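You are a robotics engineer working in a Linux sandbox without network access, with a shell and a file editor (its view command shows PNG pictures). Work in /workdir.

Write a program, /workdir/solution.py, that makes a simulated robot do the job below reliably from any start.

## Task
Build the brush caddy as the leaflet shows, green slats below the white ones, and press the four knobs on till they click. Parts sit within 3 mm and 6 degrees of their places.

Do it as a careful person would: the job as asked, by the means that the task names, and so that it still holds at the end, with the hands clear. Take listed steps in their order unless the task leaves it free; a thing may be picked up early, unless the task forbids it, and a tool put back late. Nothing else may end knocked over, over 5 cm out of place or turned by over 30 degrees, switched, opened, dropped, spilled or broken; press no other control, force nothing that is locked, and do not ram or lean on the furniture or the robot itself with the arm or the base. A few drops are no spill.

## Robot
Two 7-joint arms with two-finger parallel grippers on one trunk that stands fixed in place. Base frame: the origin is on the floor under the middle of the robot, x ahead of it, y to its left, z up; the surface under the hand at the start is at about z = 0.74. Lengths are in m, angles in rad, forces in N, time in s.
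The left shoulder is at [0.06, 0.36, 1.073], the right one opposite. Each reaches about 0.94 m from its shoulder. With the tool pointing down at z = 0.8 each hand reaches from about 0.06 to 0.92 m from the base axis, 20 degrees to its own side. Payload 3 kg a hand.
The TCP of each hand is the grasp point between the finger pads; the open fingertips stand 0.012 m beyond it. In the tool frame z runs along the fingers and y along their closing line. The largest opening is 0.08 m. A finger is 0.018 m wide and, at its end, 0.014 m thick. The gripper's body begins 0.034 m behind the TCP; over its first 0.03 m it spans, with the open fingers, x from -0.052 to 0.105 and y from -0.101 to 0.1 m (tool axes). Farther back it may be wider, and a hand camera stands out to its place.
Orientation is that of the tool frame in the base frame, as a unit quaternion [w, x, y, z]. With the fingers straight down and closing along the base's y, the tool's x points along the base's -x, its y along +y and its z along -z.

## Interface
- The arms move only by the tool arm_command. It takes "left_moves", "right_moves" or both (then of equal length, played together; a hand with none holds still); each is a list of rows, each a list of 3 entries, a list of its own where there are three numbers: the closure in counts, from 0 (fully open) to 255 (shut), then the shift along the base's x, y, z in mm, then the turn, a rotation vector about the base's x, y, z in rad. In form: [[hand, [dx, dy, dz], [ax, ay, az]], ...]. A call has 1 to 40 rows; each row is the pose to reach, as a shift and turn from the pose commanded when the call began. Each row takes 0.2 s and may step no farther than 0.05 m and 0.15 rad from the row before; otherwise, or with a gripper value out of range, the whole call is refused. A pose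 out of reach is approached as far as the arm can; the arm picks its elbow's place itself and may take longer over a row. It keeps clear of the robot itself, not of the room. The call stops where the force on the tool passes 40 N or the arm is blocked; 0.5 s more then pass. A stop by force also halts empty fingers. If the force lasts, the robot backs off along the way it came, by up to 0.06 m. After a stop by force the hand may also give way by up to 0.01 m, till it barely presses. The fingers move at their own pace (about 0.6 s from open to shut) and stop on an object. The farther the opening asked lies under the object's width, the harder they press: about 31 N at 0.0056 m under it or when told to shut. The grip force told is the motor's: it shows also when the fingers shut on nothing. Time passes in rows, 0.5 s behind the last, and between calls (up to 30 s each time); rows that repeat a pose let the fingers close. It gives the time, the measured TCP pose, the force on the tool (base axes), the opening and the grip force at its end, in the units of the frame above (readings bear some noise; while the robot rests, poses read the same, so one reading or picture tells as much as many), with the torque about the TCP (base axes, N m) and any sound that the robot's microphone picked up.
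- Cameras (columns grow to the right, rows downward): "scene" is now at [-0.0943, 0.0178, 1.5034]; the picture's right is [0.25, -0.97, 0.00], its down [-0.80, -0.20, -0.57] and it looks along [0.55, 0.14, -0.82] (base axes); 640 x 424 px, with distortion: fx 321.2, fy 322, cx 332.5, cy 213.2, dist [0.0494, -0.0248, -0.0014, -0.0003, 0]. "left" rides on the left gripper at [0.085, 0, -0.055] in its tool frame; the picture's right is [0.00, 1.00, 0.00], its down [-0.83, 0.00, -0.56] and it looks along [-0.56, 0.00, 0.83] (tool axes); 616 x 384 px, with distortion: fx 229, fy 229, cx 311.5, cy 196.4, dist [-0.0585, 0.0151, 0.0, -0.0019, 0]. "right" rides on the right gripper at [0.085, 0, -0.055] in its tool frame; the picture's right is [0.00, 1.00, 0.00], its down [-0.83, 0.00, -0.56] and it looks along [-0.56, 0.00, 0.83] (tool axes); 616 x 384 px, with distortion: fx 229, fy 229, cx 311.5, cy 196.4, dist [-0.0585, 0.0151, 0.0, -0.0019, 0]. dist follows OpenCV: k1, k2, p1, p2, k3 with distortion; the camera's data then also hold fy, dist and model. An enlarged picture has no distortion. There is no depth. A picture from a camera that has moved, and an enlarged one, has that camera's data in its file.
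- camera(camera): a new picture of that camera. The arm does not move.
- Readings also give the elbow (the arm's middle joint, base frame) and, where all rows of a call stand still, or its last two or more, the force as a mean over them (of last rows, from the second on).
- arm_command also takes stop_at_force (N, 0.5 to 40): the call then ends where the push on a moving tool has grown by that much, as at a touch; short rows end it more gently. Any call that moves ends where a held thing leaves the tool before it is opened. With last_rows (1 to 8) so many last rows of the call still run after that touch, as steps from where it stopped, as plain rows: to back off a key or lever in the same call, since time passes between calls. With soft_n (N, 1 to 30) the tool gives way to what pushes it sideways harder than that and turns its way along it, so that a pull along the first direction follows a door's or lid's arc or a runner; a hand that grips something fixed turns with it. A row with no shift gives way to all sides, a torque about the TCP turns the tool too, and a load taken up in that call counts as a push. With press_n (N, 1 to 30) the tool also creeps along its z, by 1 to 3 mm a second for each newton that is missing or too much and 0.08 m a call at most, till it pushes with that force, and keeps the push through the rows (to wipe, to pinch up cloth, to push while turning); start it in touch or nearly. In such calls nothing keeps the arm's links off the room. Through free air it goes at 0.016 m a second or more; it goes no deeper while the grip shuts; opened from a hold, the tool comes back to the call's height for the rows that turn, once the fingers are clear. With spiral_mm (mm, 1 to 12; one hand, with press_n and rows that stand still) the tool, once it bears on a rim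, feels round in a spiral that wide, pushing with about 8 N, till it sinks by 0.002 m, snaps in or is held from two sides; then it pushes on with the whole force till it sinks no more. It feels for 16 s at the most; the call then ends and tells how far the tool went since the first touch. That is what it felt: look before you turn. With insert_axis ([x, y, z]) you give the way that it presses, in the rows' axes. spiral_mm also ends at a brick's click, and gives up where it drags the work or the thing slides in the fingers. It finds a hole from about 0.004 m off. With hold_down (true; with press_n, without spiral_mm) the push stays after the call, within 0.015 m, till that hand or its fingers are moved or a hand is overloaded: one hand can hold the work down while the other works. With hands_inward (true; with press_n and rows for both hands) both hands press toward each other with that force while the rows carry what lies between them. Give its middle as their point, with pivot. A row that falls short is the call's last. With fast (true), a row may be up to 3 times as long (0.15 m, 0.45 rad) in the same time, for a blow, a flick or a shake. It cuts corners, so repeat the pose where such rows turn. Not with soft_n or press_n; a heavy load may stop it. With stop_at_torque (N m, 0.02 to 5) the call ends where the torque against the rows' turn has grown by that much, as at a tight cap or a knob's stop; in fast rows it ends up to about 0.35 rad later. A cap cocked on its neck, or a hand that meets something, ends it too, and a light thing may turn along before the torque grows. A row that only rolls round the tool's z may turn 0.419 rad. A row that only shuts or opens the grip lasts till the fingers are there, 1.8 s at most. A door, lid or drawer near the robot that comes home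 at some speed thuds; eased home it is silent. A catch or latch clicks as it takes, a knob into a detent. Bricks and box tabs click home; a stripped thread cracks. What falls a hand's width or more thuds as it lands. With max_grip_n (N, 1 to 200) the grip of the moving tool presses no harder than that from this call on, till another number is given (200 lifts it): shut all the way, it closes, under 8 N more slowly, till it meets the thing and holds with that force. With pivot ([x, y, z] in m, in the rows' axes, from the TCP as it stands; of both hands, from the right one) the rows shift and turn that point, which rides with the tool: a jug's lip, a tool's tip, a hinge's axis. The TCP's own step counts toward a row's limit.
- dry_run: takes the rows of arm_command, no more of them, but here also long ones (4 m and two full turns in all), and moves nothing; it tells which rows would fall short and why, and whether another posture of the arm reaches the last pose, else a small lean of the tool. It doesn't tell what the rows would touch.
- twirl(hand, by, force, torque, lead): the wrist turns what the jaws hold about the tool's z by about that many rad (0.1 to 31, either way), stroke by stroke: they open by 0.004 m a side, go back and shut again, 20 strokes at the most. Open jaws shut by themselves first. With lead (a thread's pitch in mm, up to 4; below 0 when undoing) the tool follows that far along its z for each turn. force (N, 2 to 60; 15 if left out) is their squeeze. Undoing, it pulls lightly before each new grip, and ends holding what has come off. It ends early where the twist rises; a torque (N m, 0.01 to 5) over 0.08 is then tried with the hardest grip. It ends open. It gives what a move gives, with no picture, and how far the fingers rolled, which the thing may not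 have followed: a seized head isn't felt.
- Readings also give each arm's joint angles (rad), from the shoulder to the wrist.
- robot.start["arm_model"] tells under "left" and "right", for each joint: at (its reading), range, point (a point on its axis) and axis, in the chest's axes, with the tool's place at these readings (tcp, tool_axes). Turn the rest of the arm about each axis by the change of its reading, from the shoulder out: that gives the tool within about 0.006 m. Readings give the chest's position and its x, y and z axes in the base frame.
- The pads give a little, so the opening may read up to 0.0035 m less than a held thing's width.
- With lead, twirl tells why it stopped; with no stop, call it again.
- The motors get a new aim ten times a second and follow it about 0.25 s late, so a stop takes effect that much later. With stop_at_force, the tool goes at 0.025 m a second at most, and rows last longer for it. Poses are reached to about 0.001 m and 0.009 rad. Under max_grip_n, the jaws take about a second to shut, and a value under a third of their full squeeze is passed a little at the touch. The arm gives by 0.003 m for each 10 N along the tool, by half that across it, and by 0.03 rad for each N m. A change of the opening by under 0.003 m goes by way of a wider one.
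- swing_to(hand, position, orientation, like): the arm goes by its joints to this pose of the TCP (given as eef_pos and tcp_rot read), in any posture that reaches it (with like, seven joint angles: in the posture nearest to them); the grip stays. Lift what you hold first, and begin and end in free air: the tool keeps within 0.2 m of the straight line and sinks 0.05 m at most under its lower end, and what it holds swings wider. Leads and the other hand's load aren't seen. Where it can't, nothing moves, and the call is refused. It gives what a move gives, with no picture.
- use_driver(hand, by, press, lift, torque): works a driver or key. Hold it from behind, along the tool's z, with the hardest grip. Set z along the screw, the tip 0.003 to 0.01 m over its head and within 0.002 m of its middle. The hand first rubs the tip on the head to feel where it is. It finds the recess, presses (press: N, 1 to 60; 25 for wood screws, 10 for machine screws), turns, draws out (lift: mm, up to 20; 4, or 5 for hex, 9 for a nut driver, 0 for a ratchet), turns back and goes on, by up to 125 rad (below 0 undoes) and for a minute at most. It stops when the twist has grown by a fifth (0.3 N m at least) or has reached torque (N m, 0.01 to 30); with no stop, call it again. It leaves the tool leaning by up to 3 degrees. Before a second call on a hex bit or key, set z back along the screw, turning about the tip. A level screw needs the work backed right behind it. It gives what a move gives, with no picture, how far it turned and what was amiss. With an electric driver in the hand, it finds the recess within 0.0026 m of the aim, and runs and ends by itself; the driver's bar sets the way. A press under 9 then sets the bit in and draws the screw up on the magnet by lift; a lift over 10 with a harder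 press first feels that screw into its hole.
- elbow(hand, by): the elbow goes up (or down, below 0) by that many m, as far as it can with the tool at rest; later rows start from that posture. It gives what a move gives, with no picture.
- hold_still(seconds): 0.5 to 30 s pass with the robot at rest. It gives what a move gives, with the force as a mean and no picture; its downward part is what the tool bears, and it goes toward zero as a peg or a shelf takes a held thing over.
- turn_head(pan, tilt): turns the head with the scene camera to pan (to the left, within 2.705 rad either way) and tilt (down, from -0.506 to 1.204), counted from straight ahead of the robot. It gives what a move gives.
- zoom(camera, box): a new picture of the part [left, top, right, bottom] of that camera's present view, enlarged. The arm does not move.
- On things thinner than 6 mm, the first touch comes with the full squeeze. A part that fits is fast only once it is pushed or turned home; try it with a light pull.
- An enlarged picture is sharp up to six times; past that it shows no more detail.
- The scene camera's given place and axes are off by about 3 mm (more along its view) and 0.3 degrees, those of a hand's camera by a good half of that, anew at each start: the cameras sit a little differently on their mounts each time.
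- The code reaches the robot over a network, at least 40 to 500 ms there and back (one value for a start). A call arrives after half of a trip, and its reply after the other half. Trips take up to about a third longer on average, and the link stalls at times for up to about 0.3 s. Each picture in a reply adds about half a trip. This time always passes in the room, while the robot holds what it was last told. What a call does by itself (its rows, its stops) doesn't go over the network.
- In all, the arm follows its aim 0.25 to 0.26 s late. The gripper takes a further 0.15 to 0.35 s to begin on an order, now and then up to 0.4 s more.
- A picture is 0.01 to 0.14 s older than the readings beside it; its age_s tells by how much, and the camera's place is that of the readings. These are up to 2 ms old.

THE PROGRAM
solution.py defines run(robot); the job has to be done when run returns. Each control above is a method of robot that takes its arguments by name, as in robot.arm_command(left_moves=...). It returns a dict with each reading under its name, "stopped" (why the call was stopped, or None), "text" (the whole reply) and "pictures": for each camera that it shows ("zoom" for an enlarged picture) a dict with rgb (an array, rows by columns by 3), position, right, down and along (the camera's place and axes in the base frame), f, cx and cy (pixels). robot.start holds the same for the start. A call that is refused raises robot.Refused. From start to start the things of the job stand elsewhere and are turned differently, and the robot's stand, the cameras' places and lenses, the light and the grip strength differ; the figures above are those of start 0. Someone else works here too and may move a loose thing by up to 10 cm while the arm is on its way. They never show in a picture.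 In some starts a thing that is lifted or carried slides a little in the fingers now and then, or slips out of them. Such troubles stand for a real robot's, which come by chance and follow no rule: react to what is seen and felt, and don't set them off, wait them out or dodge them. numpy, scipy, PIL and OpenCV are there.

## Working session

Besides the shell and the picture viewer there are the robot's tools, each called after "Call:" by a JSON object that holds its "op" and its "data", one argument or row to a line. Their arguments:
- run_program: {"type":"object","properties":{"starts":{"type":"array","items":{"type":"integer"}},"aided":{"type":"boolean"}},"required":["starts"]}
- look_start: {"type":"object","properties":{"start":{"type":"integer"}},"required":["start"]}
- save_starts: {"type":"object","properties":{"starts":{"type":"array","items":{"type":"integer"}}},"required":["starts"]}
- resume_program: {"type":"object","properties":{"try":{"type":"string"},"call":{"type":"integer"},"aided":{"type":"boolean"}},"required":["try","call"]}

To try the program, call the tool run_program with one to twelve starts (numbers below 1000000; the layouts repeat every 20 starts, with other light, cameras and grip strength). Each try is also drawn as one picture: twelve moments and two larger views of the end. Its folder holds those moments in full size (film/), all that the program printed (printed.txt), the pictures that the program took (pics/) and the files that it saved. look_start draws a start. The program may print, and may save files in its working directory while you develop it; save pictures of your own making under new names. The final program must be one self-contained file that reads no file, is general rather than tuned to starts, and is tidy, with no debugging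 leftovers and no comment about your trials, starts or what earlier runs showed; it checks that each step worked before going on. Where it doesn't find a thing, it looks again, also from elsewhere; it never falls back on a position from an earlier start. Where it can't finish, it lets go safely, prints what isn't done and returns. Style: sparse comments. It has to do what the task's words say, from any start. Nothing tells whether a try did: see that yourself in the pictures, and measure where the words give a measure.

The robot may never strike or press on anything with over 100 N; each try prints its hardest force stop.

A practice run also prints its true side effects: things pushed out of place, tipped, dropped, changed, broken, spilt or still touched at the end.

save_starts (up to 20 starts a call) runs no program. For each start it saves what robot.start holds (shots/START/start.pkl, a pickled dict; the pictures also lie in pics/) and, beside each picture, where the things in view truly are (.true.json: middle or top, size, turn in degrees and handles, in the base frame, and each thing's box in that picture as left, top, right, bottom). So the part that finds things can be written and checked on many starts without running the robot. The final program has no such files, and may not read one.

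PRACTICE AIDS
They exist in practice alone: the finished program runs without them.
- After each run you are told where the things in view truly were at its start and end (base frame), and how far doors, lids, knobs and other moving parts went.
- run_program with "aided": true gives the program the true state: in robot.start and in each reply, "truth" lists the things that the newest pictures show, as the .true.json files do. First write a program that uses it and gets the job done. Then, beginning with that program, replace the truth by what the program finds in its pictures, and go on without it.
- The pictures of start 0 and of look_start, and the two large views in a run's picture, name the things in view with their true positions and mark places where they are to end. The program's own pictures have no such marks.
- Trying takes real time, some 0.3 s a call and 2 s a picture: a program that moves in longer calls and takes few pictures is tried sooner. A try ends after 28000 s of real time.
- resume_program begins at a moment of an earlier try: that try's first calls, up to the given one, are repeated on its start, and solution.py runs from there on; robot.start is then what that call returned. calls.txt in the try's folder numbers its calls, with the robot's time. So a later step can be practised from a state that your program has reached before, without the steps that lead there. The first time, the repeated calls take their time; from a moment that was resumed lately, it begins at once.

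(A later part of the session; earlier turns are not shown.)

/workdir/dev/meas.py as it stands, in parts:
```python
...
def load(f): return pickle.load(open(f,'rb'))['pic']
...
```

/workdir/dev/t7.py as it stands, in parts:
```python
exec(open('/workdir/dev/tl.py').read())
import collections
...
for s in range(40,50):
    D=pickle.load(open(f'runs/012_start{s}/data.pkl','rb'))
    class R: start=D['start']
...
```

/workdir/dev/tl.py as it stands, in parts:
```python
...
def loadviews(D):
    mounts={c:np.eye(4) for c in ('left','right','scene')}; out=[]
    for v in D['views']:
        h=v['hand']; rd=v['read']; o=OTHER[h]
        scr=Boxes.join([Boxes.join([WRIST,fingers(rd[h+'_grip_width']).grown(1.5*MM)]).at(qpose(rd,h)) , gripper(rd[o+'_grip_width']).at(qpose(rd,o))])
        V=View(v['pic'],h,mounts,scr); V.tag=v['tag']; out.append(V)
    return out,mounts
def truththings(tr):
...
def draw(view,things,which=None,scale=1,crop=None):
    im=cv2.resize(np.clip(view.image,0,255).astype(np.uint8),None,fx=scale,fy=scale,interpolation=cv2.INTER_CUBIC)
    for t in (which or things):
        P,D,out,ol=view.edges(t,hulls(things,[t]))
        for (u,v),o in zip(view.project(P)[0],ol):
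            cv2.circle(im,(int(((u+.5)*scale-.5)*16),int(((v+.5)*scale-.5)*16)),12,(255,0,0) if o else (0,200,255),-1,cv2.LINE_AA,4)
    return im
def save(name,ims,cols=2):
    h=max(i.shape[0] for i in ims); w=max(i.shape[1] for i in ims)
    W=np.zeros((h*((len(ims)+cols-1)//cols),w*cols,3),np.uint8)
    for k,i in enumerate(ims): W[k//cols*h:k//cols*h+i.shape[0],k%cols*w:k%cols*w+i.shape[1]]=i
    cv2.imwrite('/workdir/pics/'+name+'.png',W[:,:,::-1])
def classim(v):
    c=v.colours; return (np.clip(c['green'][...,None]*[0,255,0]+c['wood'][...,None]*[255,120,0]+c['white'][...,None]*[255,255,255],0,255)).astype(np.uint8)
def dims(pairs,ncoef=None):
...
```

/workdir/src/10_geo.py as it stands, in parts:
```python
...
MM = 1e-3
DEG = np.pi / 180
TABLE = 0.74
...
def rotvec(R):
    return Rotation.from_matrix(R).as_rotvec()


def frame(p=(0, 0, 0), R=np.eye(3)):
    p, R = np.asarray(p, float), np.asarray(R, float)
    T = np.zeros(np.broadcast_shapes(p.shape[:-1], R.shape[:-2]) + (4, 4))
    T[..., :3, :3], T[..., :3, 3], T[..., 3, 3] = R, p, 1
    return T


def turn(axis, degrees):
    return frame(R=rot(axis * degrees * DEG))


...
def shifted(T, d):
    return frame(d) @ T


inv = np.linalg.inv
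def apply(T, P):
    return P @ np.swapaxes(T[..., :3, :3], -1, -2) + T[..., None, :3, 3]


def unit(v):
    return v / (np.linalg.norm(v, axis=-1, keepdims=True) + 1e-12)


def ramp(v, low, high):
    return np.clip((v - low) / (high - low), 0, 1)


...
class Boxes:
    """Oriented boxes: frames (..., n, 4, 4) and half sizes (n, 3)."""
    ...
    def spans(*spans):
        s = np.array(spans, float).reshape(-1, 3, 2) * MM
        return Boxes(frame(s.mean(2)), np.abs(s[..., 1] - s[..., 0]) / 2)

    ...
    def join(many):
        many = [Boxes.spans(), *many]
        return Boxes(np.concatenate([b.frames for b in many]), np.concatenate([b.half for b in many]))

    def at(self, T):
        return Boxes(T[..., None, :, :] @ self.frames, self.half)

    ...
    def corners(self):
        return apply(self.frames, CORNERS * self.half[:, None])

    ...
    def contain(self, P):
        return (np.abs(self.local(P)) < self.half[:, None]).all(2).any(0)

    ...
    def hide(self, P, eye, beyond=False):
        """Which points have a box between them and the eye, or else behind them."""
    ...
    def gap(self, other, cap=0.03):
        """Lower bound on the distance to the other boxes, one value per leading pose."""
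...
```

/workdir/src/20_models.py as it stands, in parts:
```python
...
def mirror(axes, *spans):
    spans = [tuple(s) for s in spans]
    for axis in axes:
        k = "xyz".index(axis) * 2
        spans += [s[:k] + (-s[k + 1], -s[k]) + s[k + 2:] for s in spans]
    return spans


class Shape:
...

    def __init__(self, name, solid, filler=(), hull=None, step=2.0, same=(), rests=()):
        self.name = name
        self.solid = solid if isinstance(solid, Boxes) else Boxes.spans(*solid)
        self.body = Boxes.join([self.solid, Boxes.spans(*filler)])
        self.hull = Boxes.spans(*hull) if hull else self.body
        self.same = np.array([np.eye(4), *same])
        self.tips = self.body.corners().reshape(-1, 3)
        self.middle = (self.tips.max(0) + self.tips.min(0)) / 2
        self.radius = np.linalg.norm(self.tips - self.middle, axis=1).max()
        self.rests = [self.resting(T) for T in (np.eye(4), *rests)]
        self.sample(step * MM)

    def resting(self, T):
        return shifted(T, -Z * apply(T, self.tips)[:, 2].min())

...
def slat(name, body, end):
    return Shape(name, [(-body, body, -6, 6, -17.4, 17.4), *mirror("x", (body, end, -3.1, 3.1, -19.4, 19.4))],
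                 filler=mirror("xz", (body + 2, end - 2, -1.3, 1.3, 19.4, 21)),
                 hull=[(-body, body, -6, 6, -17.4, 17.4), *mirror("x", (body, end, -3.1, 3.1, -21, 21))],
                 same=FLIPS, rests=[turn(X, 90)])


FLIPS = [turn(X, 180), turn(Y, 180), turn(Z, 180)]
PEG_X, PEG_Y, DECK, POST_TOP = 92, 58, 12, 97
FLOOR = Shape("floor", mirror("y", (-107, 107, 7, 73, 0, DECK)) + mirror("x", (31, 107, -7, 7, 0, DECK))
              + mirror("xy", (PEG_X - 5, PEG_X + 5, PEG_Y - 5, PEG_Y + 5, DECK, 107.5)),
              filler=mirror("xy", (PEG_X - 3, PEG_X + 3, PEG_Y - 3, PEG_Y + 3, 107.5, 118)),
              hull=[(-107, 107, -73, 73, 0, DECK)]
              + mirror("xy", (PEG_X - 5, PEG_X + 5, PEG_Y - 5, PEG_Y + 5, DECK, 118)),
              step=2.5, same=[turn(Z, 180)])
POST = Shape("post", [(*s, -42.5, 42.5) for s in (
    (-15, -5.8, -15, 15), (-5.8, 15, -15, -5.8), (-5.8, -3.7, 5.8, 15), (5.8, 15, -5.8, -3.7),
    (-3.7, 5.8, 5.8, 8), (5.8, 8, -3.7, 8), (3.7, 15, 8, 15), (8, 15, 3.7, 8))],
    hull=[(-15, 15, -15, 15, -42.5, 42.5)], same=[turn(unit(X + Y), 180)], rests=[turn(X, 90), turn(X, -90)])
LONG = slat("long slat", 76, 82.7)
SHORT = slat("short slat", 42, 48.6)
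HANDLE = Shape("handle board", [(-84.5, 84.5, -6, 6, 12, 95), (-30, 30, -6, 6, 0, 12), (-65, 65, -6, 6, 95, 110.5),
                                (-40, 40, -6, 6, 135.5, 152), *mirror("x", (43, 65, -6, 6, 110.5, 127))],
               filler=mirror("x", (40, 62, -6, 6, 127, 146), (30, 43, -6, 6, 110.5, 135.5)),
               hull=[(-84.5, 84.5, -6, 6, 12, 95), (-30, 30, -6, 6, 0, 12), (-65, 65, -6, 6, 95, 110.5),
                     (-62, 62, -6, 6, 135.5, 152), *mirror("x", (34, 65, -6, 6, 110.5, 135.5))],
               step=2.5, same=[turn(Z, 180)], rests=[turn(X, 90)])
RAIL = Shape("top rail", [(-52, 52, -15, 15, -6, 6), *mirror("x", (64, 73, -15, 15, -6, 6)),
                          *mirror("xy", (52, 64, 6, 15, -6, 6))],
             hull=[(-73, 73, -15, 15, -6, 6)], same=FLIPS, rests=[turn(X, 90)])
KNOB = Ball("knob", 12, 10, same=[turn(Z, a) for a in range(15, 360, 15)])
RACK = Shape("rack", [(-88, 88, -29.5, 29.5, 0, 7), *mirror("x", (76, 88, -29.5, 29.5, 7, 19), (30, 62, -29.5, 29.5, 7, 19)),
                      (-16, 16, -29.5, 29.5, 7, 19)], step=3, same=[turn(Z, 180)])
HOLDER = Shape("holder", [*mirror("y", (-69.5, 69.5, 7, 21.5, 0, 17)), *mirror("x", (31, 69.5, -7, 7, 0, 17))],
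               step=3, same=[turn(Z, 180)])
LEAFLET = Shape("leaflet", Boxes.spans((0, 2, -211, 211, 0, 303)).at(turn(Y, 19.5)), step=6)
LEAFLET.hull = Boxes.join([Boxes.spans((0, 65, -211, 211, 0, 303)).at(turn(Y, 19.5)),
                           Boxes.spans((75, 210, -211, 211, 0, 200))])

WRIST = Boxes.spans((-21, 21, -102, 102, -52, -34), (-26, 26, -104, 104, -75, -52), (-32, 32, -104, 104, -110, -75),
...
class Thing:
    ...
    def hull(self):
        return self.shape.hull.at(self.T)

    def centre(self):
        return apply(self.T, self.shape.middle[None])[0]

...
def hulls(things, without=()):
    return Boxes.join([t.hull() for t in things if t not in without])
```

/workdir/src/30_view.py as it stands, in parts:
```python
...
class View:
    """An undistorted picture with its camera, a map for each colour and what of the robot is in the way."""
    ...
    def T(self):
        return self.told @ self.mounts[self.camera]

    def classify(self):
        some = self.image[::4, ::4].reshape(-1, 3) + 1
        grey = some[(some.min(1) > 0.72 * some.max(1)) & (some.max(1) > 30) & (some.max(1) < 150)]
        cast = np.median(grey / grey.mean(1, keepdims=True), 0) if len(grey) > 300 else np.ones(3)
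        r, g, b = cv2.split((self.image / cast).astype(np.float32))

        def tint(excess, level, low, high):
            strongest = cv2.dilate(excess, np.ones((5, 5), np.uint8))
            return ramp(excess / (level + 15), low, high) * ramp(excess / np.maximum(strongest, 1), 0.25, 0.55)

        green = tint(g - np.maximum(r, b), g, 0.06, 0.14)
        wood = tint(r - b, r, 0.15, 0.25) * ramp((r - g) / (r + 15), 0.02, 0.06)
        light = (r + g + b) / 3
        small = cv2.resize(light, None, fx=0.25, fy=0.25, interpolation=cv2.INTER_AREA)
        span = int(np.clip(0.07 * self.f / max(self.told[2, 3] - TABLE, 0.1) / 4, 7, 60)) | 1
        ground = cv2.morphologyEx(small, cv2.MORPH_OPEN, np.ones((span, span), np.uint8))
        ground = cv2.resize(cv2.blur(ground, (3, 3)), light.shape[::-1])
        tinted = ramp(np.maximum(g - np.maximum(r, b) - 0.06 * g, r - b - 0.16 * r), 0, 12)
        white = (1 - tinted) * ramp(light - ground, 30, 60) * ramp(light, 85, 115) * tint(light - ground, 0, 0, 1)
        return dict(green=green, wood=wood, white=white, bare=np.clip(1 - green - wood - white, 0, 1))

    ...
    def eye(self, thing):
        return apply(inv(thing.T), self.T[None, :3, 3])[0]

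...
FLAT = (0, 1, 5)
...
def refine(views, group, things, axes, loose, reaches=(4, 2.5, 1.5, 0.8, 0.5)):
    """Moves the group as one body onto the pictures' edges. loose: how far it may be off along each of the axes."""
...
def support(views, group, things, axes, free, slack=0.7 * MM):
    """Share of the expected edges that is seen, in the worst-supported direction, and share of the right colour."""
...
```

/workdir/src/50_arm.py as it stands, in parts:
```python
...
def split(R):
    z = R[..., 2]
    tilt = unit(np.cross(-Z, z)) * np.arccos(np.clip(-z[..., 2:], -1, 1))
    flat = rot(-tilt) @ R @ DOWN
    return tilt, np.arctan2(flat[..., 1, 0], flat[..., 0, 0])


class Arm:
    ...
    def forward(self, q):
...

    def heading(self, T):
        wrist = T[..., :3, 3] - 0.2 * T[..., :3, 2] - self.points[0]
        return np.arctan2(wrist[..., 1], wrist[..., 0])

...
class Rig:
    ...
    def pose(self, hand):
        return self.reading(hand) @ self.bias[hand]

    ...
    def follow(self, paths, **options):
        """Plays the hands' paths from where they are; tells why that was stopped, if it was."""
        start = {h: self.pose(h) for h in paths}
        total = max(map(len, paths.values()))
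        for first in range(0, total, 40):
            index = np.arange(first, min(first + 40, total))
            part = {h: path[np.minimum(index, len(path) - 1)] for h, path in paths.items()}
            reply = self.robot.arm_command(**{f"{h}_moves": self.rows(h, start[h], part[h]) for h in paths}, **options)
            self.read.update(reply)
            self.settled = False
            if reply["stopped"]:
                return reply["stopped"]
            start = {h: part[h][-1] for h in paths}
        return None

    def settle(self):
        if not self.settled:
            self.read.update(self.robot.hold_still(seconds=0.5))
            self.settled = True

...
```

```bash
cd /workdir
python3 - <<'E'
s=open('src/50_arm.py').read()
a=s.index("        start = {h: self.pose(h) for h in paths}\n"); b=s.index("    def settle")
s=s[:a]+'''        start = {h: self.pose(h) for h in paths}
        total = max(map(len, paths.values()))
        paths = {h: path[np.minimum(np.arange(total), len(path) - 1)] for h, path in paths.items()}
        while total:
            rows = {h: self.rows(h, start[h], path[:40]) for h, path in paths.items()}
            n = min(next((k for k, row in enumerate(r) if np.linalg.norm(row[2]) > 2.8), len(r)) for r in rows.values())
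            reply = self.robot.arm_command(**{f"{h}_moves": r[:n] for h, r in rows.items()}, **options)
            self.read.update(reply)
            self.settled = False
            if reply["stopped"]:
                return reply["stopped"]
            start = {h: path[n - 1] for h, path in paths.items()}
            paths, total = {h: path[n:] for h, path in paths.items()}, total - n
        return None

'''+s[b:]
s=s.replace('''    def heading(self, T):''','''    def links(self, q):
        """Boxes round the upper arm, the forearm and the wrist."""
        _, points, axes = self.forward(q)
        a, b, y = points[:, [1, 3, 5]], points[:, [3, 4, 6]], axes[:, [3, 3, 5]]
        x = unit(b - a - y * ((b - a) * y).sum(2, keepdims=True))
        half = np.linalg.norm(b - a, axis=2)[0, :, None] / 2 * X + [[0.07, 0.11, 0.08], [0.06, 0.12, 0.08], [0.055, 0.085, 0.06]]
        return Boxes(frame((a + b) / 2, np.stack([x, y, np.cross(x, y)], -1)), half)

    def heading(self, T):''')
open('src/50_arm.py','w').write(s)
E
cat > src/40_find.py <<'E'


# ---------------------------------------------------------------- finding things

CELL = 2 * MM
ORIGIN, CELLS = np.array([0.10, -0.72]), (500, 720)


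class Scan:
    """What a set of views tells about level slices of the room over the table."""

    def __init__(self, views):
        self.views, self.slices = views, {}
        self.open = [self.unscreened(v) for v in views]

    @staticmethod
    def unscreened(view):
        w, h = view.size
        uv = np.stack(np.meshgrid(np.arange(2, w, 4), np.arange(2, h, 4)), -1)
        rays = np.dstack([(uv - view.c) / view.f, np.ones(uv.shape[:2])])
        hidden = view.screen.hide(apply(view.T, rays.reshape(-1, 3) * 0.4), view.T[:3, 3])
        return cv2.resize(cv2.erode((~hidden).reshape(uv.shape[:2]).astype(np.float32), None), (w, h))

    def slice(self, colour, height):
        """How surely each cell at that height is filled with that colour."""
        if (colour, height) not in self.slices:
            least, total, count = np.ones(CELLS, np.float32), 0, 0
            for view, clear in zip(self.views, self.open):
                K = np.array([[view.f, 0, view.c[0]], [0, view.f, view.c[1]], [0, 0, 1]])
                plane = np.array([[0, CELL, ORIGIN[0]], [CELL, 0, ORIGIN[1]], [0, 0, TABLE + height], [0, 0, 1]])
                H = K @ inv(view.T)[:3] @ plane
                maps = cv2.merge([view.colours[colour], view.colours["bare"], clear])
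                own, bare, seen = cv2.split(cv2.warpPerspective(maps, H, CELLS[::-1], flags=cv2.INTER_LINEAR | cv2.WARP_INVERSE_MAP))
                seen *= H[2, 0] * np.arange(CELLS[1]) + H[2, 1] * np.arange(CELLS[0])[:, None] + H[2, 2] > 0.05
                least = np.minimum(least, 1 - seen * (1 - own) * (0.3 + 0.6 * bare))
                total, count = total + seen * own, count + seen
            self.slices[colour, height] = least * total / (count + 0.2)
        return self.slices[colour, height]

    def guesses(self, shape, colour, rest, height, taken, many):
        """The likeliest poses of a shape at rest, by its cross-section at that height."""
        filled = self.slice(colour, height)
        rest = shifted(rest, -apply(rest, shape.middle[None])[0] * [1, 1, 0])
        section = shape.hull.at(rest)
        reach = np.linalg.norm(section.corners()[..., :2], axis=2).max()
        n = int(reach / CELL) + 6
        grid = np.stack(np.meshgrid(*[np.arange(-n, n + 1) * CELL] * 2, height, indexing="ij"), -1).reshape(-1, 3)
        inside = section.contain(grid).reshape(2 * n + 1, -1).astype(np.float32)
        ring = cv2.dilate(inside, cv2.getStructuringElement(cv2.MORPH_ELLIPSE, (9, 9))) - inside
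        kernel = inside / inside.sum() - 0.8 * ring / ring.sum()
        best, yaws = np.full(CELLS, -1.0, np.float32), np.zeros(CELLS, np.float32)
        for yaw in np.linspace(0, 180, 1 if shape is KNOB else int(np.pi * reach / (4 * MM)), endpoint=False):
            turned = cv2.warpAffine(kernel, cv2.getRotationMatrix2D((n, n), yaw, 1), kernel.shape)
            score = cv2.filter2D(filled, -1, turned, borderType=cv2.BORDER_CONSTANT)
            yaws[score > best] = yaw
            best = np.maximum(best, score)
        cells = np.argwhere((best == ndimage.maximum_filter(best, 9)) & (best > 0.12))
        cells = cells[np.argsort(-best[tuple(cells.T)])]
        spots = np.column_stack([ORIGIN + cells * CELL, np.full(len(cells), TABLE)])
        free = ~taken.contain(spots + Z * height)
        return [(best[tuple(c)], shifted(turn(Z, yaws[tuple(c)]) @ rest, p)) for c, p in zip(cells[free][:many], spots[free])]
E
cat > dev/t8.py <<'E'
exec(open('/workdir/dev/tl.py').read())
s=int(sys.argv[1])
D=pickle.load(open(f'runs/012_start{s}/data.pkl','rb')); views,mounts=loadviews(D); th=truththings(D['truth'])
print([(t['name'],t['tilt']) for t in D['truth'] if t['tilt'] not in (0,90)])
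sv=[v for v in views if v.tag=='survey']
t=time.time(); sc=Scan(sv); print(time.time()-t)
ims=[]
for h in (.011,.033,.08):
    ims.append((np.clip(sc.slice('green',h)[...,None]*[0,255,0]+sc.slice('wood',h)[...,None]*[255,120,0]+sc.slice('white',h)[...,None]*[255,255,255],0,255)).astype(np.uint8)[::-1,::-1])
print(time.time()-t)
ims+= [cv2.resize(sv[k].image.astype(np.uint8),(720,449)) for k in (0,5)]+[cv2.resize(classim(sv[5]),(720,449))]
save('a',ims,3)
for a in ((FLOOR,'wood',0,.011),(POST,'wood',0,.08),(HANDLE,'wood',0,.08),(RACK,'wood',0,.011),(LONG,'green',1,.011),(LONG,'white',0,.033),(KNOB,'white',0,.011)):
    t=time.time(); g=sc.guesses(a[0],a[1],a[0].rests[a[2]],a[3],Boxes.spans(),6)
    print(a[0].name,a[1],round(time.time()-t,2),[(round(float(x),2),*np.round(T[:2,3],3).tolist(),round(float(np.degrees(np.arctan2(T[1,0],T[0,0]))))) for x,T in g])
E
python3 dev/t8.py 48
```

```text
[]
0.46721410751342773
0.8120310306549072
floor wood 1.44 [(0.84, 0.474, 0.104, 96), (0.43, 0.446, 0.134, 7), (0.42, 0.448, 0.066, 5), (0.34, 0.472, -0.032, 84), (0.27, 0.442, -0.03, 89), (0.27, 0.51, 0.338, 94)]
post wood 0.22 [(0.81, 0.256, -0.268, 90), (0.8, 0.49, -0.402, 158), (0.79, 0.728, -0.128, 158), (0.78, 0.562, -0.298, 56), (0.54, 0.552, 0.286, 79), (0.5, 0.55, 0.388, 90)]
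handle board wood 0.92 [(0.55, 0.406, 0.116, 90), (0.55, 0.406, 0.144, 90), (0.39, 0.54, 0.328, 95), (0.32, 0.568, 0.316, 74), (0.32, 0.564, 0.302, 74), (0.3, 0.542, 0.244, 65)]
rack wood 1.02 [(0.56, 0.41, -0.104, 0), (0.43, 0.434, -0.104, 0), (0.42, 0.452, -0.104, 0), (0.41, 0.454, 0.178, 7), (0.4, 0.48, 0.18, 5), (0.4, 0.496, 0.028, 5)]
long slat green 0.89 [(0.8, 0.274, 0.01, 91), (0.78, 0.292, 0.306, 169), (0.77, 0.276, 0.31, 169), (0.76, 0.318, 0.172, 116), (0.55, 0.458, -0.208, 81), (0.55, 0.456, -0.22, 81)]
long slat white 0.86 [(0.73, 0.478, 0.356, 87), (0.65, 0.384, 0.356, 87), (0.41, 0.874, 0.256, 62), (0.38, 0.994, 0.326, 166), (0.37, 0.888, 0.282, 65), (0.36, 0.932, 0.34, 169)]
knob white 0.02 [(0.69, 0.346, 0.05, 0), (0.66, 0.284, -0.192, 0), (0.62, 0.358, -0.19, 0), (0.61, 0.124, -0.354, 0), (0.6, 0.122, 0.348, 0), (0.58, 0.61, -0.196, 0)]
```

View /workdir/pics/a.png

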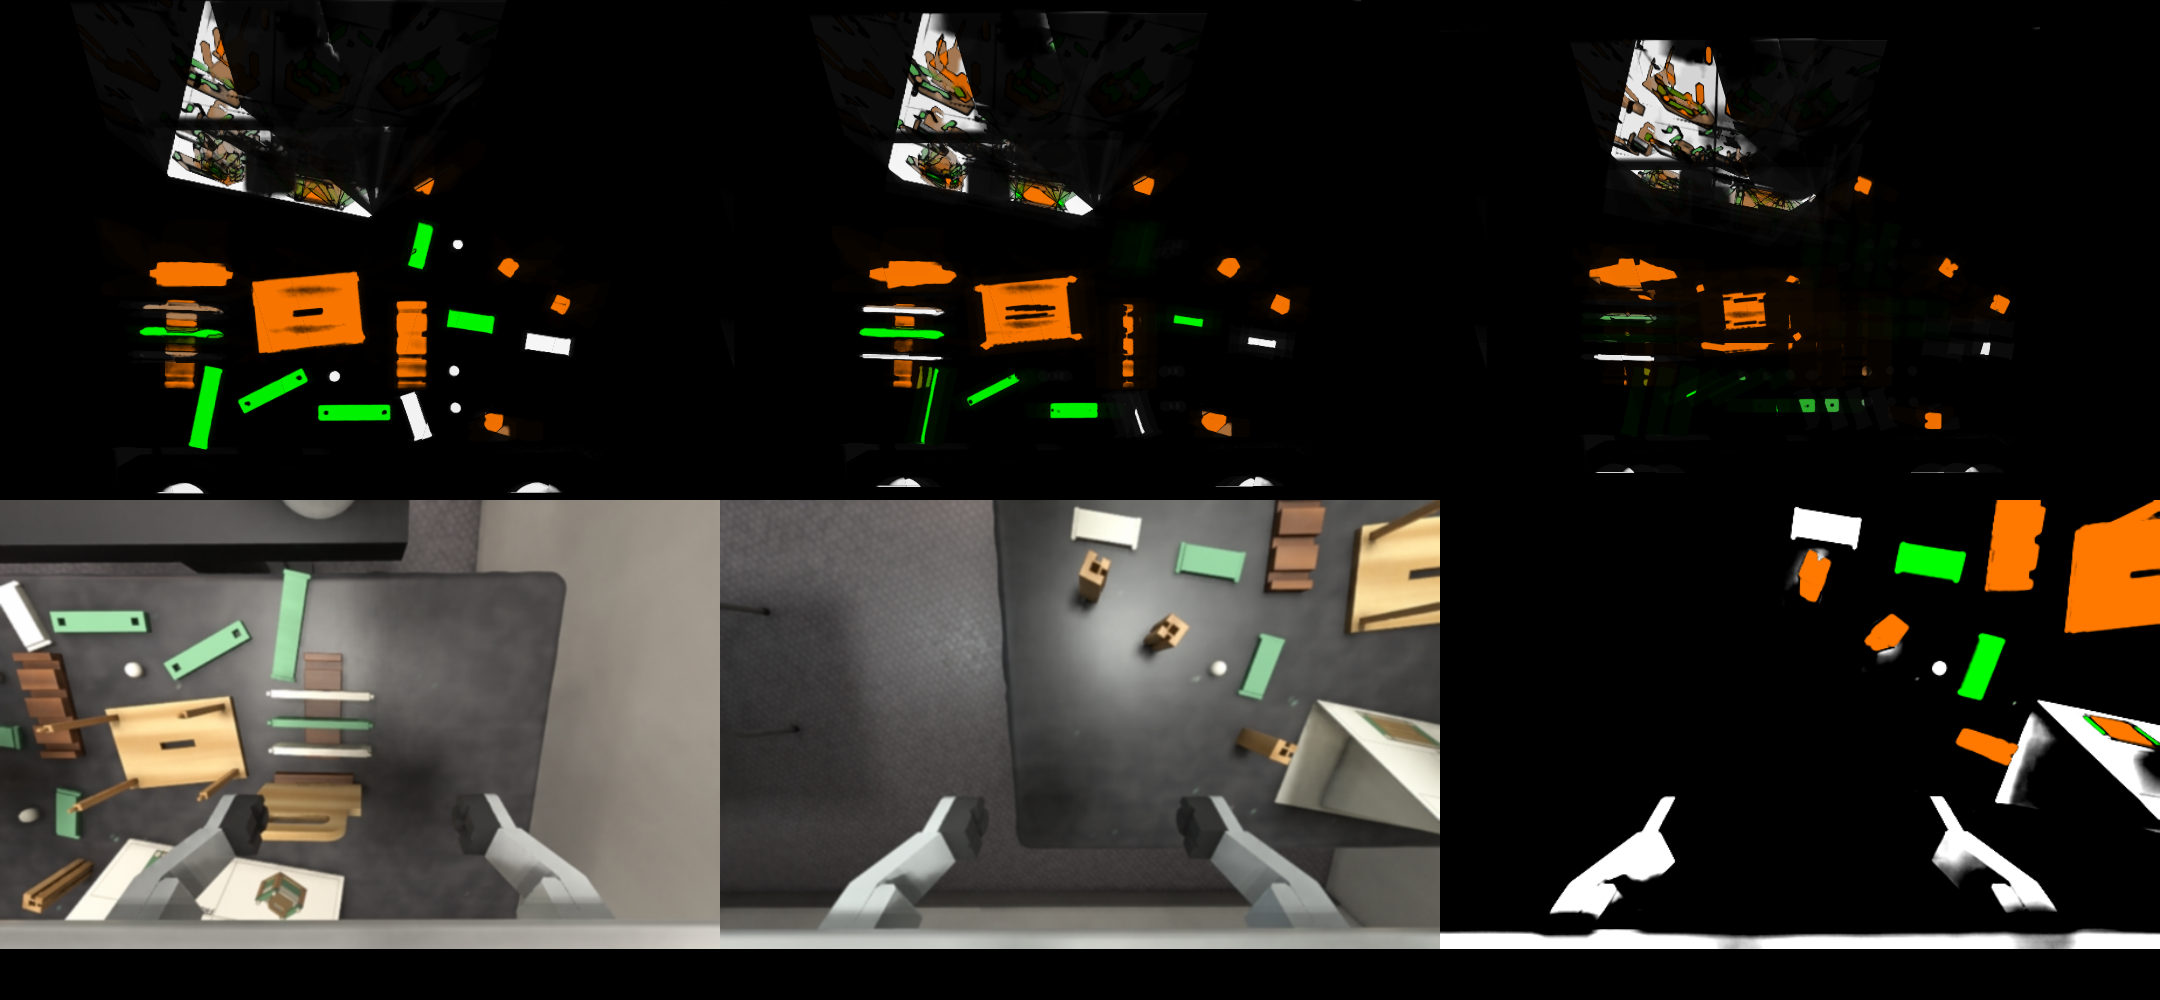

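```bash
cd /workdir && python3 - <<'E'
s=open('src/20_models.py').read()
s=s.replace("step=2.0, same=(), rests=()):","step=2.0, same=(), rests=(), cuts=(11,)):")
s=s.replace("        self.rests = [self.resting(T) for T in (np.eye(4), *rests)]\n","        self.rests = [(self.resting(T), cut * MM) for T, cut in zip((np.eye(4), *rests), cuts)]\n")
s=s.replace("same=FLIPS, rests=[turn(X, 90)])\n\n\nFLIPS","same=FLIPS, rests=[turn(X, 90)], cuts=(33, 11))\n\n\nFLIPS")
s=s.replace("same=[turn(unit(X + Y), 180)], rests=[turn(X, 90), turn(X, -90)])","same=[turn(unit(X + Y), 180)], rests=[turn(X, 90)], cuts=(80, 28))")
s=s.replace("step=2.5, same=[turn(Z, 180)], rests=[turn(X, 90)])","step=2.5, same=[turn(Z, 180)], rests=[turn(X, 90)], cuts=(80, 11))")
s=s.replace("hull=[(-73, 73, -15, 15, -6, 6)], same=FLIPS, rests=[turn(X, 90)])","hull=[(-73, 73, -15, 15, -6, 6)], same=FLIPS, rests=[turn(X, 90)], cuts=(11, 28))")
s=s.replace("""LEAFLET.hull = Boxes.join([Boxes.spans((0, 65, -211, 211, 0, 303)).at(turn(Y, 19.5)),
                           Boxes.spans((75, 210, -211, 211, 0, 200))])
""","""LEAFLET.section = Boxes.spans((4, 34, -211, 211, 0, 20))
LEAFLET.hull = Boxes.join([Boxes.spans((0, 65, -211, 211, 0, 303)).at(turn(Y, 19.5)),
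                           Boxes.spans((75, 210, -211, 211, 0, 200))])
""")
s=s.replace("        self.hull = Boxes.spans(*hull) if hull else self.body\n","        self.hull = self.section = Boxes.spans(*hull) if hull else self.body\n")
s=s.replace("(-16, 16, -29.5, 29.5, 7, 19)], step=3,","(-16, 16, -29.5, 29.5, 7, 19)], step=3,")
s=s.replace('''HOLDER = Shape''','''RACK.section = Boxes.spans((-88, 88, -29.5, 29.5, 0, 19))
HOLDER = Shape''')
open('src/20_models.py','w').write(s)
s=open('src/30_view.py').read()
s=s.replace("        return dict(green=green, wood=wood, white=white, bare=np.clip(1 - green - wood - white, 0, 1))",
"        return dict(green=green, wood=wood, white=white, card=np.maximum(ramp(light, 100, 130), green + wood),\n                    bare=np.clip(1 - green - wood - white, 0, 1))")
open('src/30_view.py','w').write(s)
s=open('src/40_find.py').read()
s=s.replace("ORIGIN, CELLS = np.array([0.10, -0.72]), (500, 720)","ORIGIN, CELLS = np.array([0.14, -0.72]), (480, 720)")
a=s.index("    def guesses")
s=s[:a]+'''    def guesses(self, shape, colour, rest, height, taken, many):
        """The likeliest poses of a shape at rest, by its cross-section at that height."""
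        filled = self.slice(colour, height)
        middle = shape.section.at(rest).corners().reshape(-1, 3)
        rest = shifted(rest, -(middle.min(0) + middle.max(0)) / 2 * [1, 1, 0])
        section = shape.section.at(rest)
        reach = np.linalg.norm(section.corners()[..., :2], axis=2).max()
        n = int(reach / CELL) + 6
        grid = np.stack(np.meshgrid(*[np.arange(-n, n + 1) * CELL] * 2, height, indexing="ij"), -1).reshape(-1, 3)
        inside = section.contain(grid).reshape(2 * n + 1, -1).astype(np.float32)
        ring = cv2.dilate(inside, cv2.getStructuringElement(cv2.MORPH_ELLIPSE, (9, 9))) - inside
        kernel = inside / inside.sum() - 0.8 * ring / ring.sum()
        span = 180 if np.abs(inside - inside[::-1, ::-1]).sum() < 0.1 * inside.sum() else 360
        best, yaws = np.full(CELLS, -1.0, np.float32), np.zeros(CELLS, np.float32)
        for yaw in np.arange(-90, span - 90, max(5 * MM / reach / DEG, 2.5)):
            turned = cv2.warpAffine(kernel, cv2.getRotationMatrix2D((n, n), yaw, 1), kernel.shape)
            score = cv2.filter2D(filled, -1, turned, borderType=cv2.BORDER_CONSTANT)
            yaws[score > best] = yaw
            best = np.maximum(best, score)
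        cells = np.argwhere((best == ndimage.maximum_filter(best, 9)) & (best > 0.12))
        cells = cells[np.argsort(-best[tuple(cells.T)])]
        spots = np.column_stack([ORIGIN + cells * CELL, np.full(len(cells), TABLE)])
        free = ~taken.contain(spots + Z * height)
        return [shifted(turn(Z, yaws[tuple(c)]) @ rest, p) for c, p in zip(cells[free][:many], spots[free])]

    def candidates(self, shape, colour, things, many):
        taken = Boxes.join([hulls([t for t in things if t.shape not in (RACK, HOLDER)]), BASES])
        found = [T for rest, cut in shape.rests for T in self.guesses(shape, colour, rest, cut, taken, many)]
        if shape is HANDLE:
            found += self.guesses(HOLDER, colour, np.eye(4), 11 * MM, taken, many)
        return [Thing(shape, colour, T) for T in found]

    def near(self, thing):
        return sorted(self.views, key=lambda v: np.linalg.norm(v.told[:3, 3] - thing.centre()))[:6]


def ground(thing, things):
    """Sets a thing down on the table, or in the rack or holder that it stands in."""
    low = apply(thing.T, thing.shape.tips)[:, 2].min()
    upright = abs(thing.T[2, 2]) > 0.9
    racks = Boxes.join([t.shape.section.at(t.T) for t in things if t.shape is RACK])
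    racked = thing.shape in (LONG, SHORT) and racks.contain(np.array([[*thing.centre()[:2], TABLE + 5 * MM]]))[0]
    lift = 5 * MM if thing.shape is HANDLE else 4 * MM if racked else 0
    thing.T = shifted(thing.T, Z * (TABLE + lift * upright - low))


def settle_on(views, thing, things, reaches, loose=0.01):
    """Fits a thing that rests on the table; tells how well the pictures bear it out."""
    free = (0, 1) if thing.shape is KNOB else FLAT
    refine(views, [thing], things, np.eye(3), np.array([loose, loose, 0, 0, 0, 0.2 * (5 in free)]), reaches)
    edges, colour = support(views, [thing], things, np.eye(3), free, max(reaches[-1], 0.7) * MM)
    return np.sqrt(max(edges, 0)) * colour


def clash(thing, things):
    fixtures = (RACK, HOLDER) if thing.shape in (LONG, SHORT, HANDLE) else ()
    return thing.hull().gap(hulls([t for t in things if t.shape not in fixtures], [thing])) < -4 * MM


def identify(views, wanted, known):
    """The wanted things (shape, colour, count) that the views show besides the known ones."""
    scan, things = Scan(views), list(known)
    for stage in ((LEAFLET,), (FLOOR, HANDLE), (RACK, POST), (LONG, SHORT, RAIL), (KNOB,)):
        left = {(shape, colour): count for shape, colour, count in wanted if shape in stage and count}
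        rated = []
        for (shape, colour), count in left.items():
            for thing in scan.candidates(shape, colour, things, count + 3):
                ground(thing, things)
                if not clash(thing, things):
                    reaches = (10, 6, 4, 2, 1.5) if shape in (LEAFLET, HANDLE) else (4, 2.5, 1.5)
                    thing.fit = settle_on(scan.near(thing), thing, things, reaches, 0.02)
                    rated.append(thing)
        for thing in sorted(rated, key=lambda t: -t.fit):
            key = thing.shape, thing.colour
            ok = left[key] and thing.fit > 0.3 and not clash(thing, things)
            DEBUG.append((thing, ok, clash(thing, things)))
            if ok:
                left[key] -= 1
                things.append(thing)
                if thing.shape is HANDLE and not known:
                    things.append(Thing(HOLDER, "wood", shifted(thing.T, -5 * MM * Z)))
    return things[len(known):]


DEBUG = []
PARTS = [(POST, "wood", 4), (LONG, "green", 2), (SHORT, "green", 2), (LONG, "white", 2), (SHORT, "white", 2),
         (HANDLE, "wood", 1), (RAIL, "green", 2), (KNOB, "white", 4)]
SETTING = [(LEAFLET, "card", 1), (FLOOR, "wood", 1), (RACK, "wood", 2)]
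BASES = Boxes.spans(*mirror("y", (-100, 135, 260, 460, 700, 900), (-50, 135, 240, 480, 900, 1150)))
'''
open('src/40_find.py','w').write(s)
E
cat > dev/t9.py <<'E'
exec(open('/workdir/dev/tl.py').read())
ims=[]
for s in map(int,sys.argv[1:]):
    D=pickle.load(open(glob.glob(f'runs/0*_start{s}/data.pkl')[0],'rb')); views,mounts=loadviews(D); th=truththings(D['truth'])
    sv=[v for v in views if v.tag=='survey']
    t0=time.time(); DEBUG.clear(); F=identify(sv,SETTING+PARTS,[])
    o=[]
    for t in F:
        m=[x for x in th if x.shape is t.shape]
        e=min(np.linalg.norm(x.centre()-t.centre()) for x in m)*1000 if m else -1
        o.append(f"{t.shape.name[:2]}{t.colour[0]}{getattr(t,'fit',0):.2f}"+(f"({e:.0f})" if e>2.5 else ''))
    print(s,len(F),round(time.time()-t0),' '.join(o),'| rej',' '.join(f"{t.shape.name[:2]}{t.fit:.2f}" for t,ok,cl in DEBUG if not ok and not cl and t.fit>.2))
    ims+=[draw(sv[k],F) for k in (2,4,5)]
    pickle.dump([(t.shape.name,t.colour,t.T) for t in F],open(f'pics/things{s}.pkl','wb'))
save('a',ims[:9],3)
E
python3 dev/t9.py 48 40 41
```

```text
48 24 18 lec0.54 flw0.83 haw0.81(3) how0.00 pow0.82 pow0.76(3) pow0.75 raw0.73 pow0.73 raw0.40 shg0.91(3) log0.86(3) tog0.85 shg0.84 log0.81 tog0.81(3) shw0.80 shw0.79 low0.54 low0.40(3) knw0.75 knw0.73 knw0.66 knw0.62 | rej 
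40 23 17 lec0.56 flw0.92 haw0.88 how0.00 pow0.85 pow0.81 pow0.80 pow0.79 raw0.75 raw0.62 tog0.88 shg0.84 tog0.80 low0.77 shw0.77 shg0.74 shw0.69 log0.67(5) log0.61(5) low0.55 knw0.71 knw0.68 knw0.61 | rej le0.24 ha0.28 sh0.70 to0.65
41 22 18 haw0.87 how0.00 flw0.81 pow0.79 pow0.76 pow0.76 raw0.75 pow0.68 shg0.81 tog0.78(3) tog0.77 shw0.77 low0.75 log0.73(4) shg0.69 log0.68(4) low0.41(416) shw0.36 knw0.73 knw0.72 knw0.69 knw0.66 | rej le0.23 po0.35 sh0.35 sh0.32 kn0.47 kn0.40 kn0.37
```

View /workdir/pics/a.png

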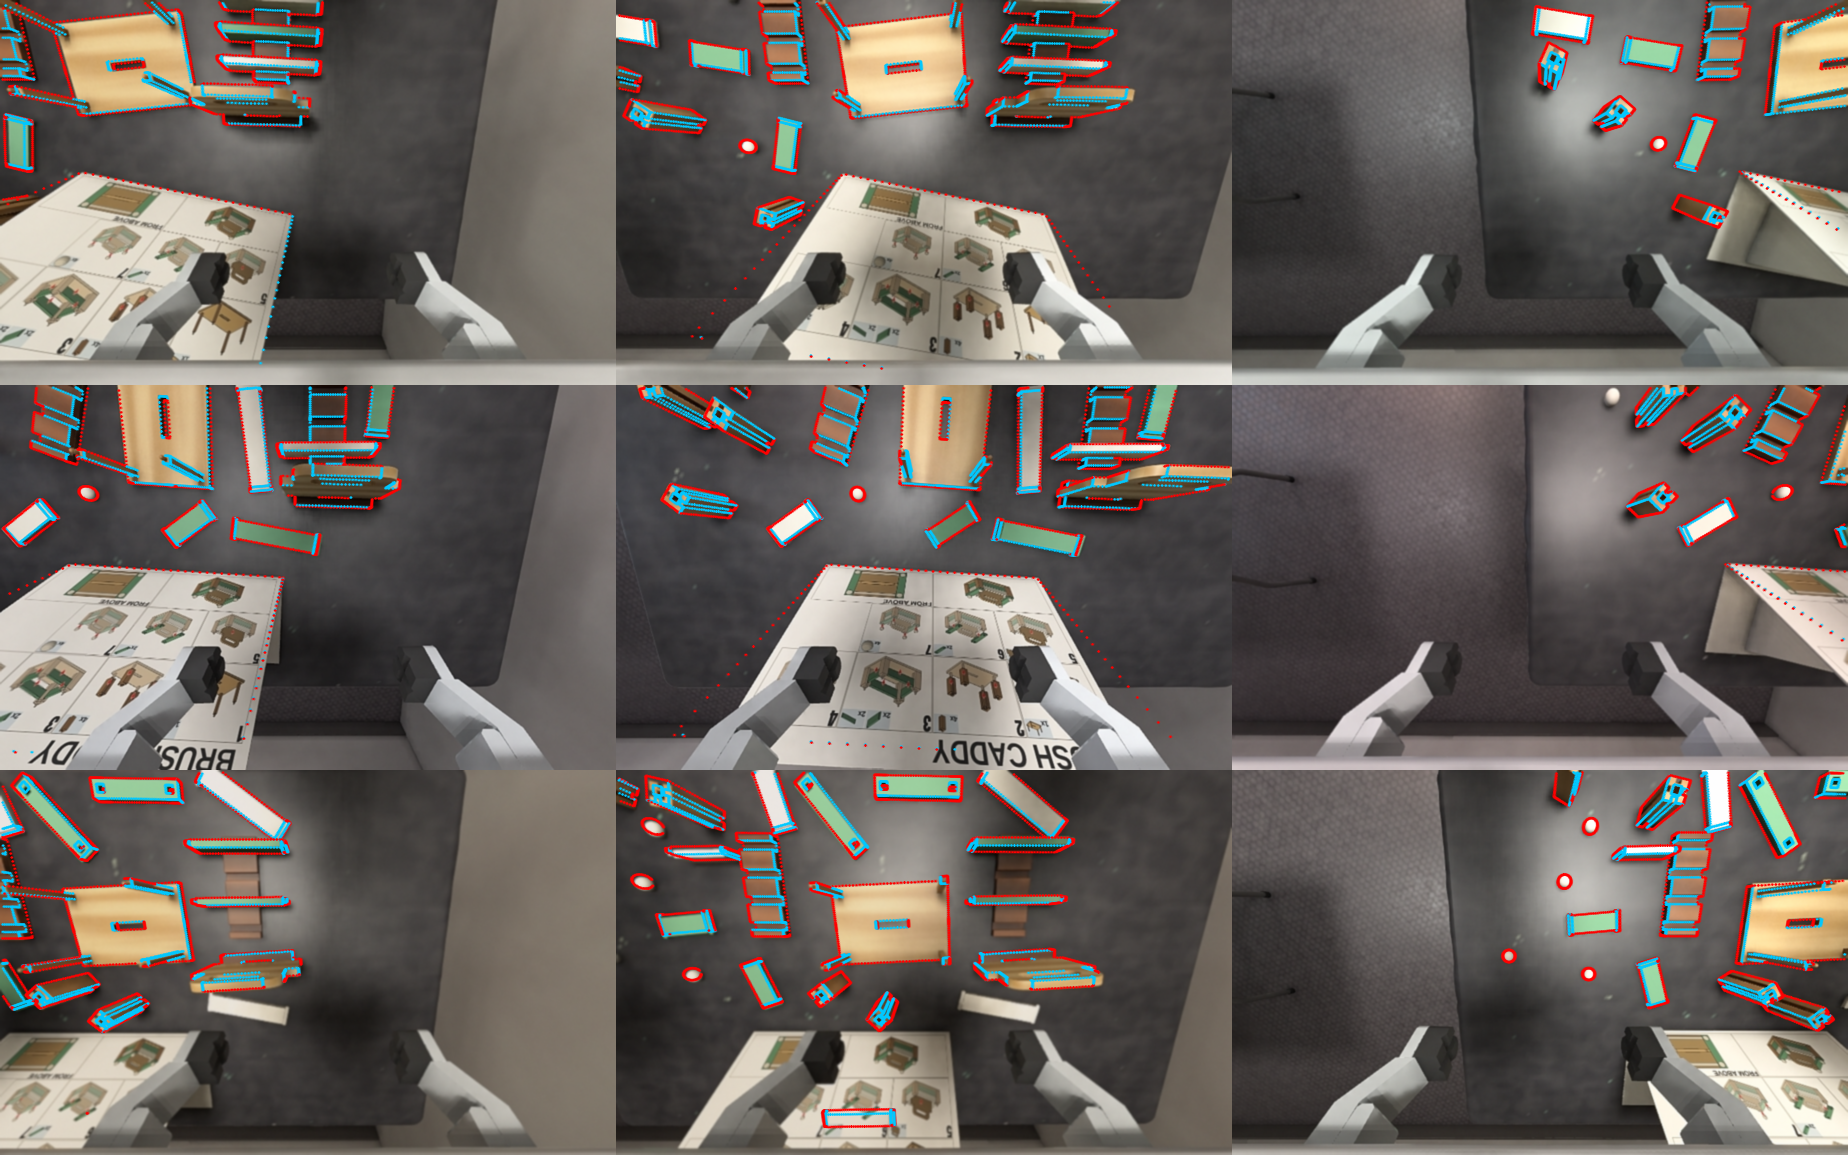

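```bash
cd /workdir && cat > dev/t10.py <<'E'
exec(open('/workdir/dev/tl.py').read())
SH={s.name:s for s in (FLOOR,POST,LONG,SHORT,HANDLE,RAIL,KNOB,RACK,HOLDER,LEAFLET)}
ims=[]
for s in (48,40):
    D=pickle.load(open(glob.glob(f'runs/0*_start{s}/data.pkl')[0],'rb')); views,mounts=loadviews(D)
    F=[Thing(SH[n],c,T) for n,c,T in pickle.load(open(f'pics/things{s}.pkl','rb'))]
    L=F[0]; sv=views[:8]
    L.T=L.T@turn(Y,6)
    refine(sv,[L],F,np.eye(3),np.array([.03,.03,.03,.2,.2,.2]),(15,10,8,6,4,3,2,1.5))
    print(L.T[:3,3],rotvec(L.T[:3,:3])/DEG,dims([(v,L,F) for v in sv]))
    ims+=[draw(sv[k],F,[L]) for k in (0,2,3,4,5,6)]
    st=D['start']['pictures']['scene']; V=View(st,'scene',mounts,Boxes.spans()); 
    K=np.array([[st['f'],0,st['cx']],[0,st['fy'],st['cy']],[0,0,1]]); V.image=cv2.undistort(V.image,K,np.array(st['dist']))
    ims[-1]=draw(V,F,[L])[:384,:616]
save('a',ims,3)
E
python3 dev/t10.py
```

```text
[0.71 0.18 0.74] [  1.05  10.25 -11.62] x0.0:+0.10(136) x2.0:-0.03(3) x3.9:-0.00(2) x6.1:-0.13(3) x8.0:-0.15(2) x10.1:-0.09(3) x12.0:-0.07(1) x14.2:-0.02(3) x16.0:-0.09(1) x18.2:+0.01(3) x20.1:-0.08(1) x22.3:+0.07(3) x24.1:-0.06(1) x26.3:+0.07(3) x28.2:-0.10(1) x30.3:+0.04(3) x32.2:-0.11(1) x34.4:-0.00(1) x36.3:-0.10(1) x38.4:-0.00(1) x40.3:-0.11(1) x42.5:-0.05(0) x44.4:-0.12(1) x46.5:-0.01(0) x48.4:-0.06(1) x50.6:+0.02(0) x52.5:-0.00(1) x54.6:+0.09(0) x56.5:-0.01(1) x58.7:+0.12(0) x60.5:-0.02(1) x62.7:+0.13(0) x64.6:-0.03(1) x66.8:+0.13(0) x68.6:-0.02(1) x70.8:+0.12(0) x72.7:-0.18(1) x74.8:+0.11(0) x84.8:+0.07(0) x88.9:+0.07(0) x92.9:+0.07(0) x97.0:+0.07(0) x101.0:+0.10(0) y211.0:-0.03(86) z-0.3:+0.06(1) z0.0:-0.30(56)
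[0.69 0.16 0.75] [ 0.17 10.48 -3.73] x0.0:-0.26(136) x2.0:+0.01(4) x3.9:+0.12(1) x6.1:+0.02(4) x8.0:-0.00(1) x10.1:+0.04(4) x12.0:-0.07(1) x14.2:+0.12(4) x16.0:-0.09(1) x18.2:+0.10(4) x20.1:-0.03(1) x22.3:+0.18(4) x24.1:-0.10(1) x26.3:+0.18(4) x28.2:+0.05(1) x30.3:+0.05(4) x32.2:+0.07(1) x34.4:-0.10(3) x36.3:-0.08(1) x38.4:-0.09(2) x40.3:-0.11(1) x42.5:-0.08(1) x44.4:-0.06(1) x46.5:-0.23(1) x48.4:-0.11(1) x50.6:-0.23(1) x52.5:-0.08(1) x54.6:-0.24(1) x56.5:-0.08(1) x58.7:-0.20(1) x60.5:-0.06(1) x62.7:-0.22(1) x64.6:-0.07(1) x66.8:-0.21(1) x68.6:-0.10(1) x70.8:-0.09(0) x72.7:-0.12(1) x76.7:+0.16(1) x80.8:+0.07(0) x84.8:+0.06(0) x88.9:+0.07(0) x92.9:+0.07(0) x97.0:+0.07(0) y211.0:-0.26(120) z-0.3:+0.23(1) z0.0:+0.68(60)
```

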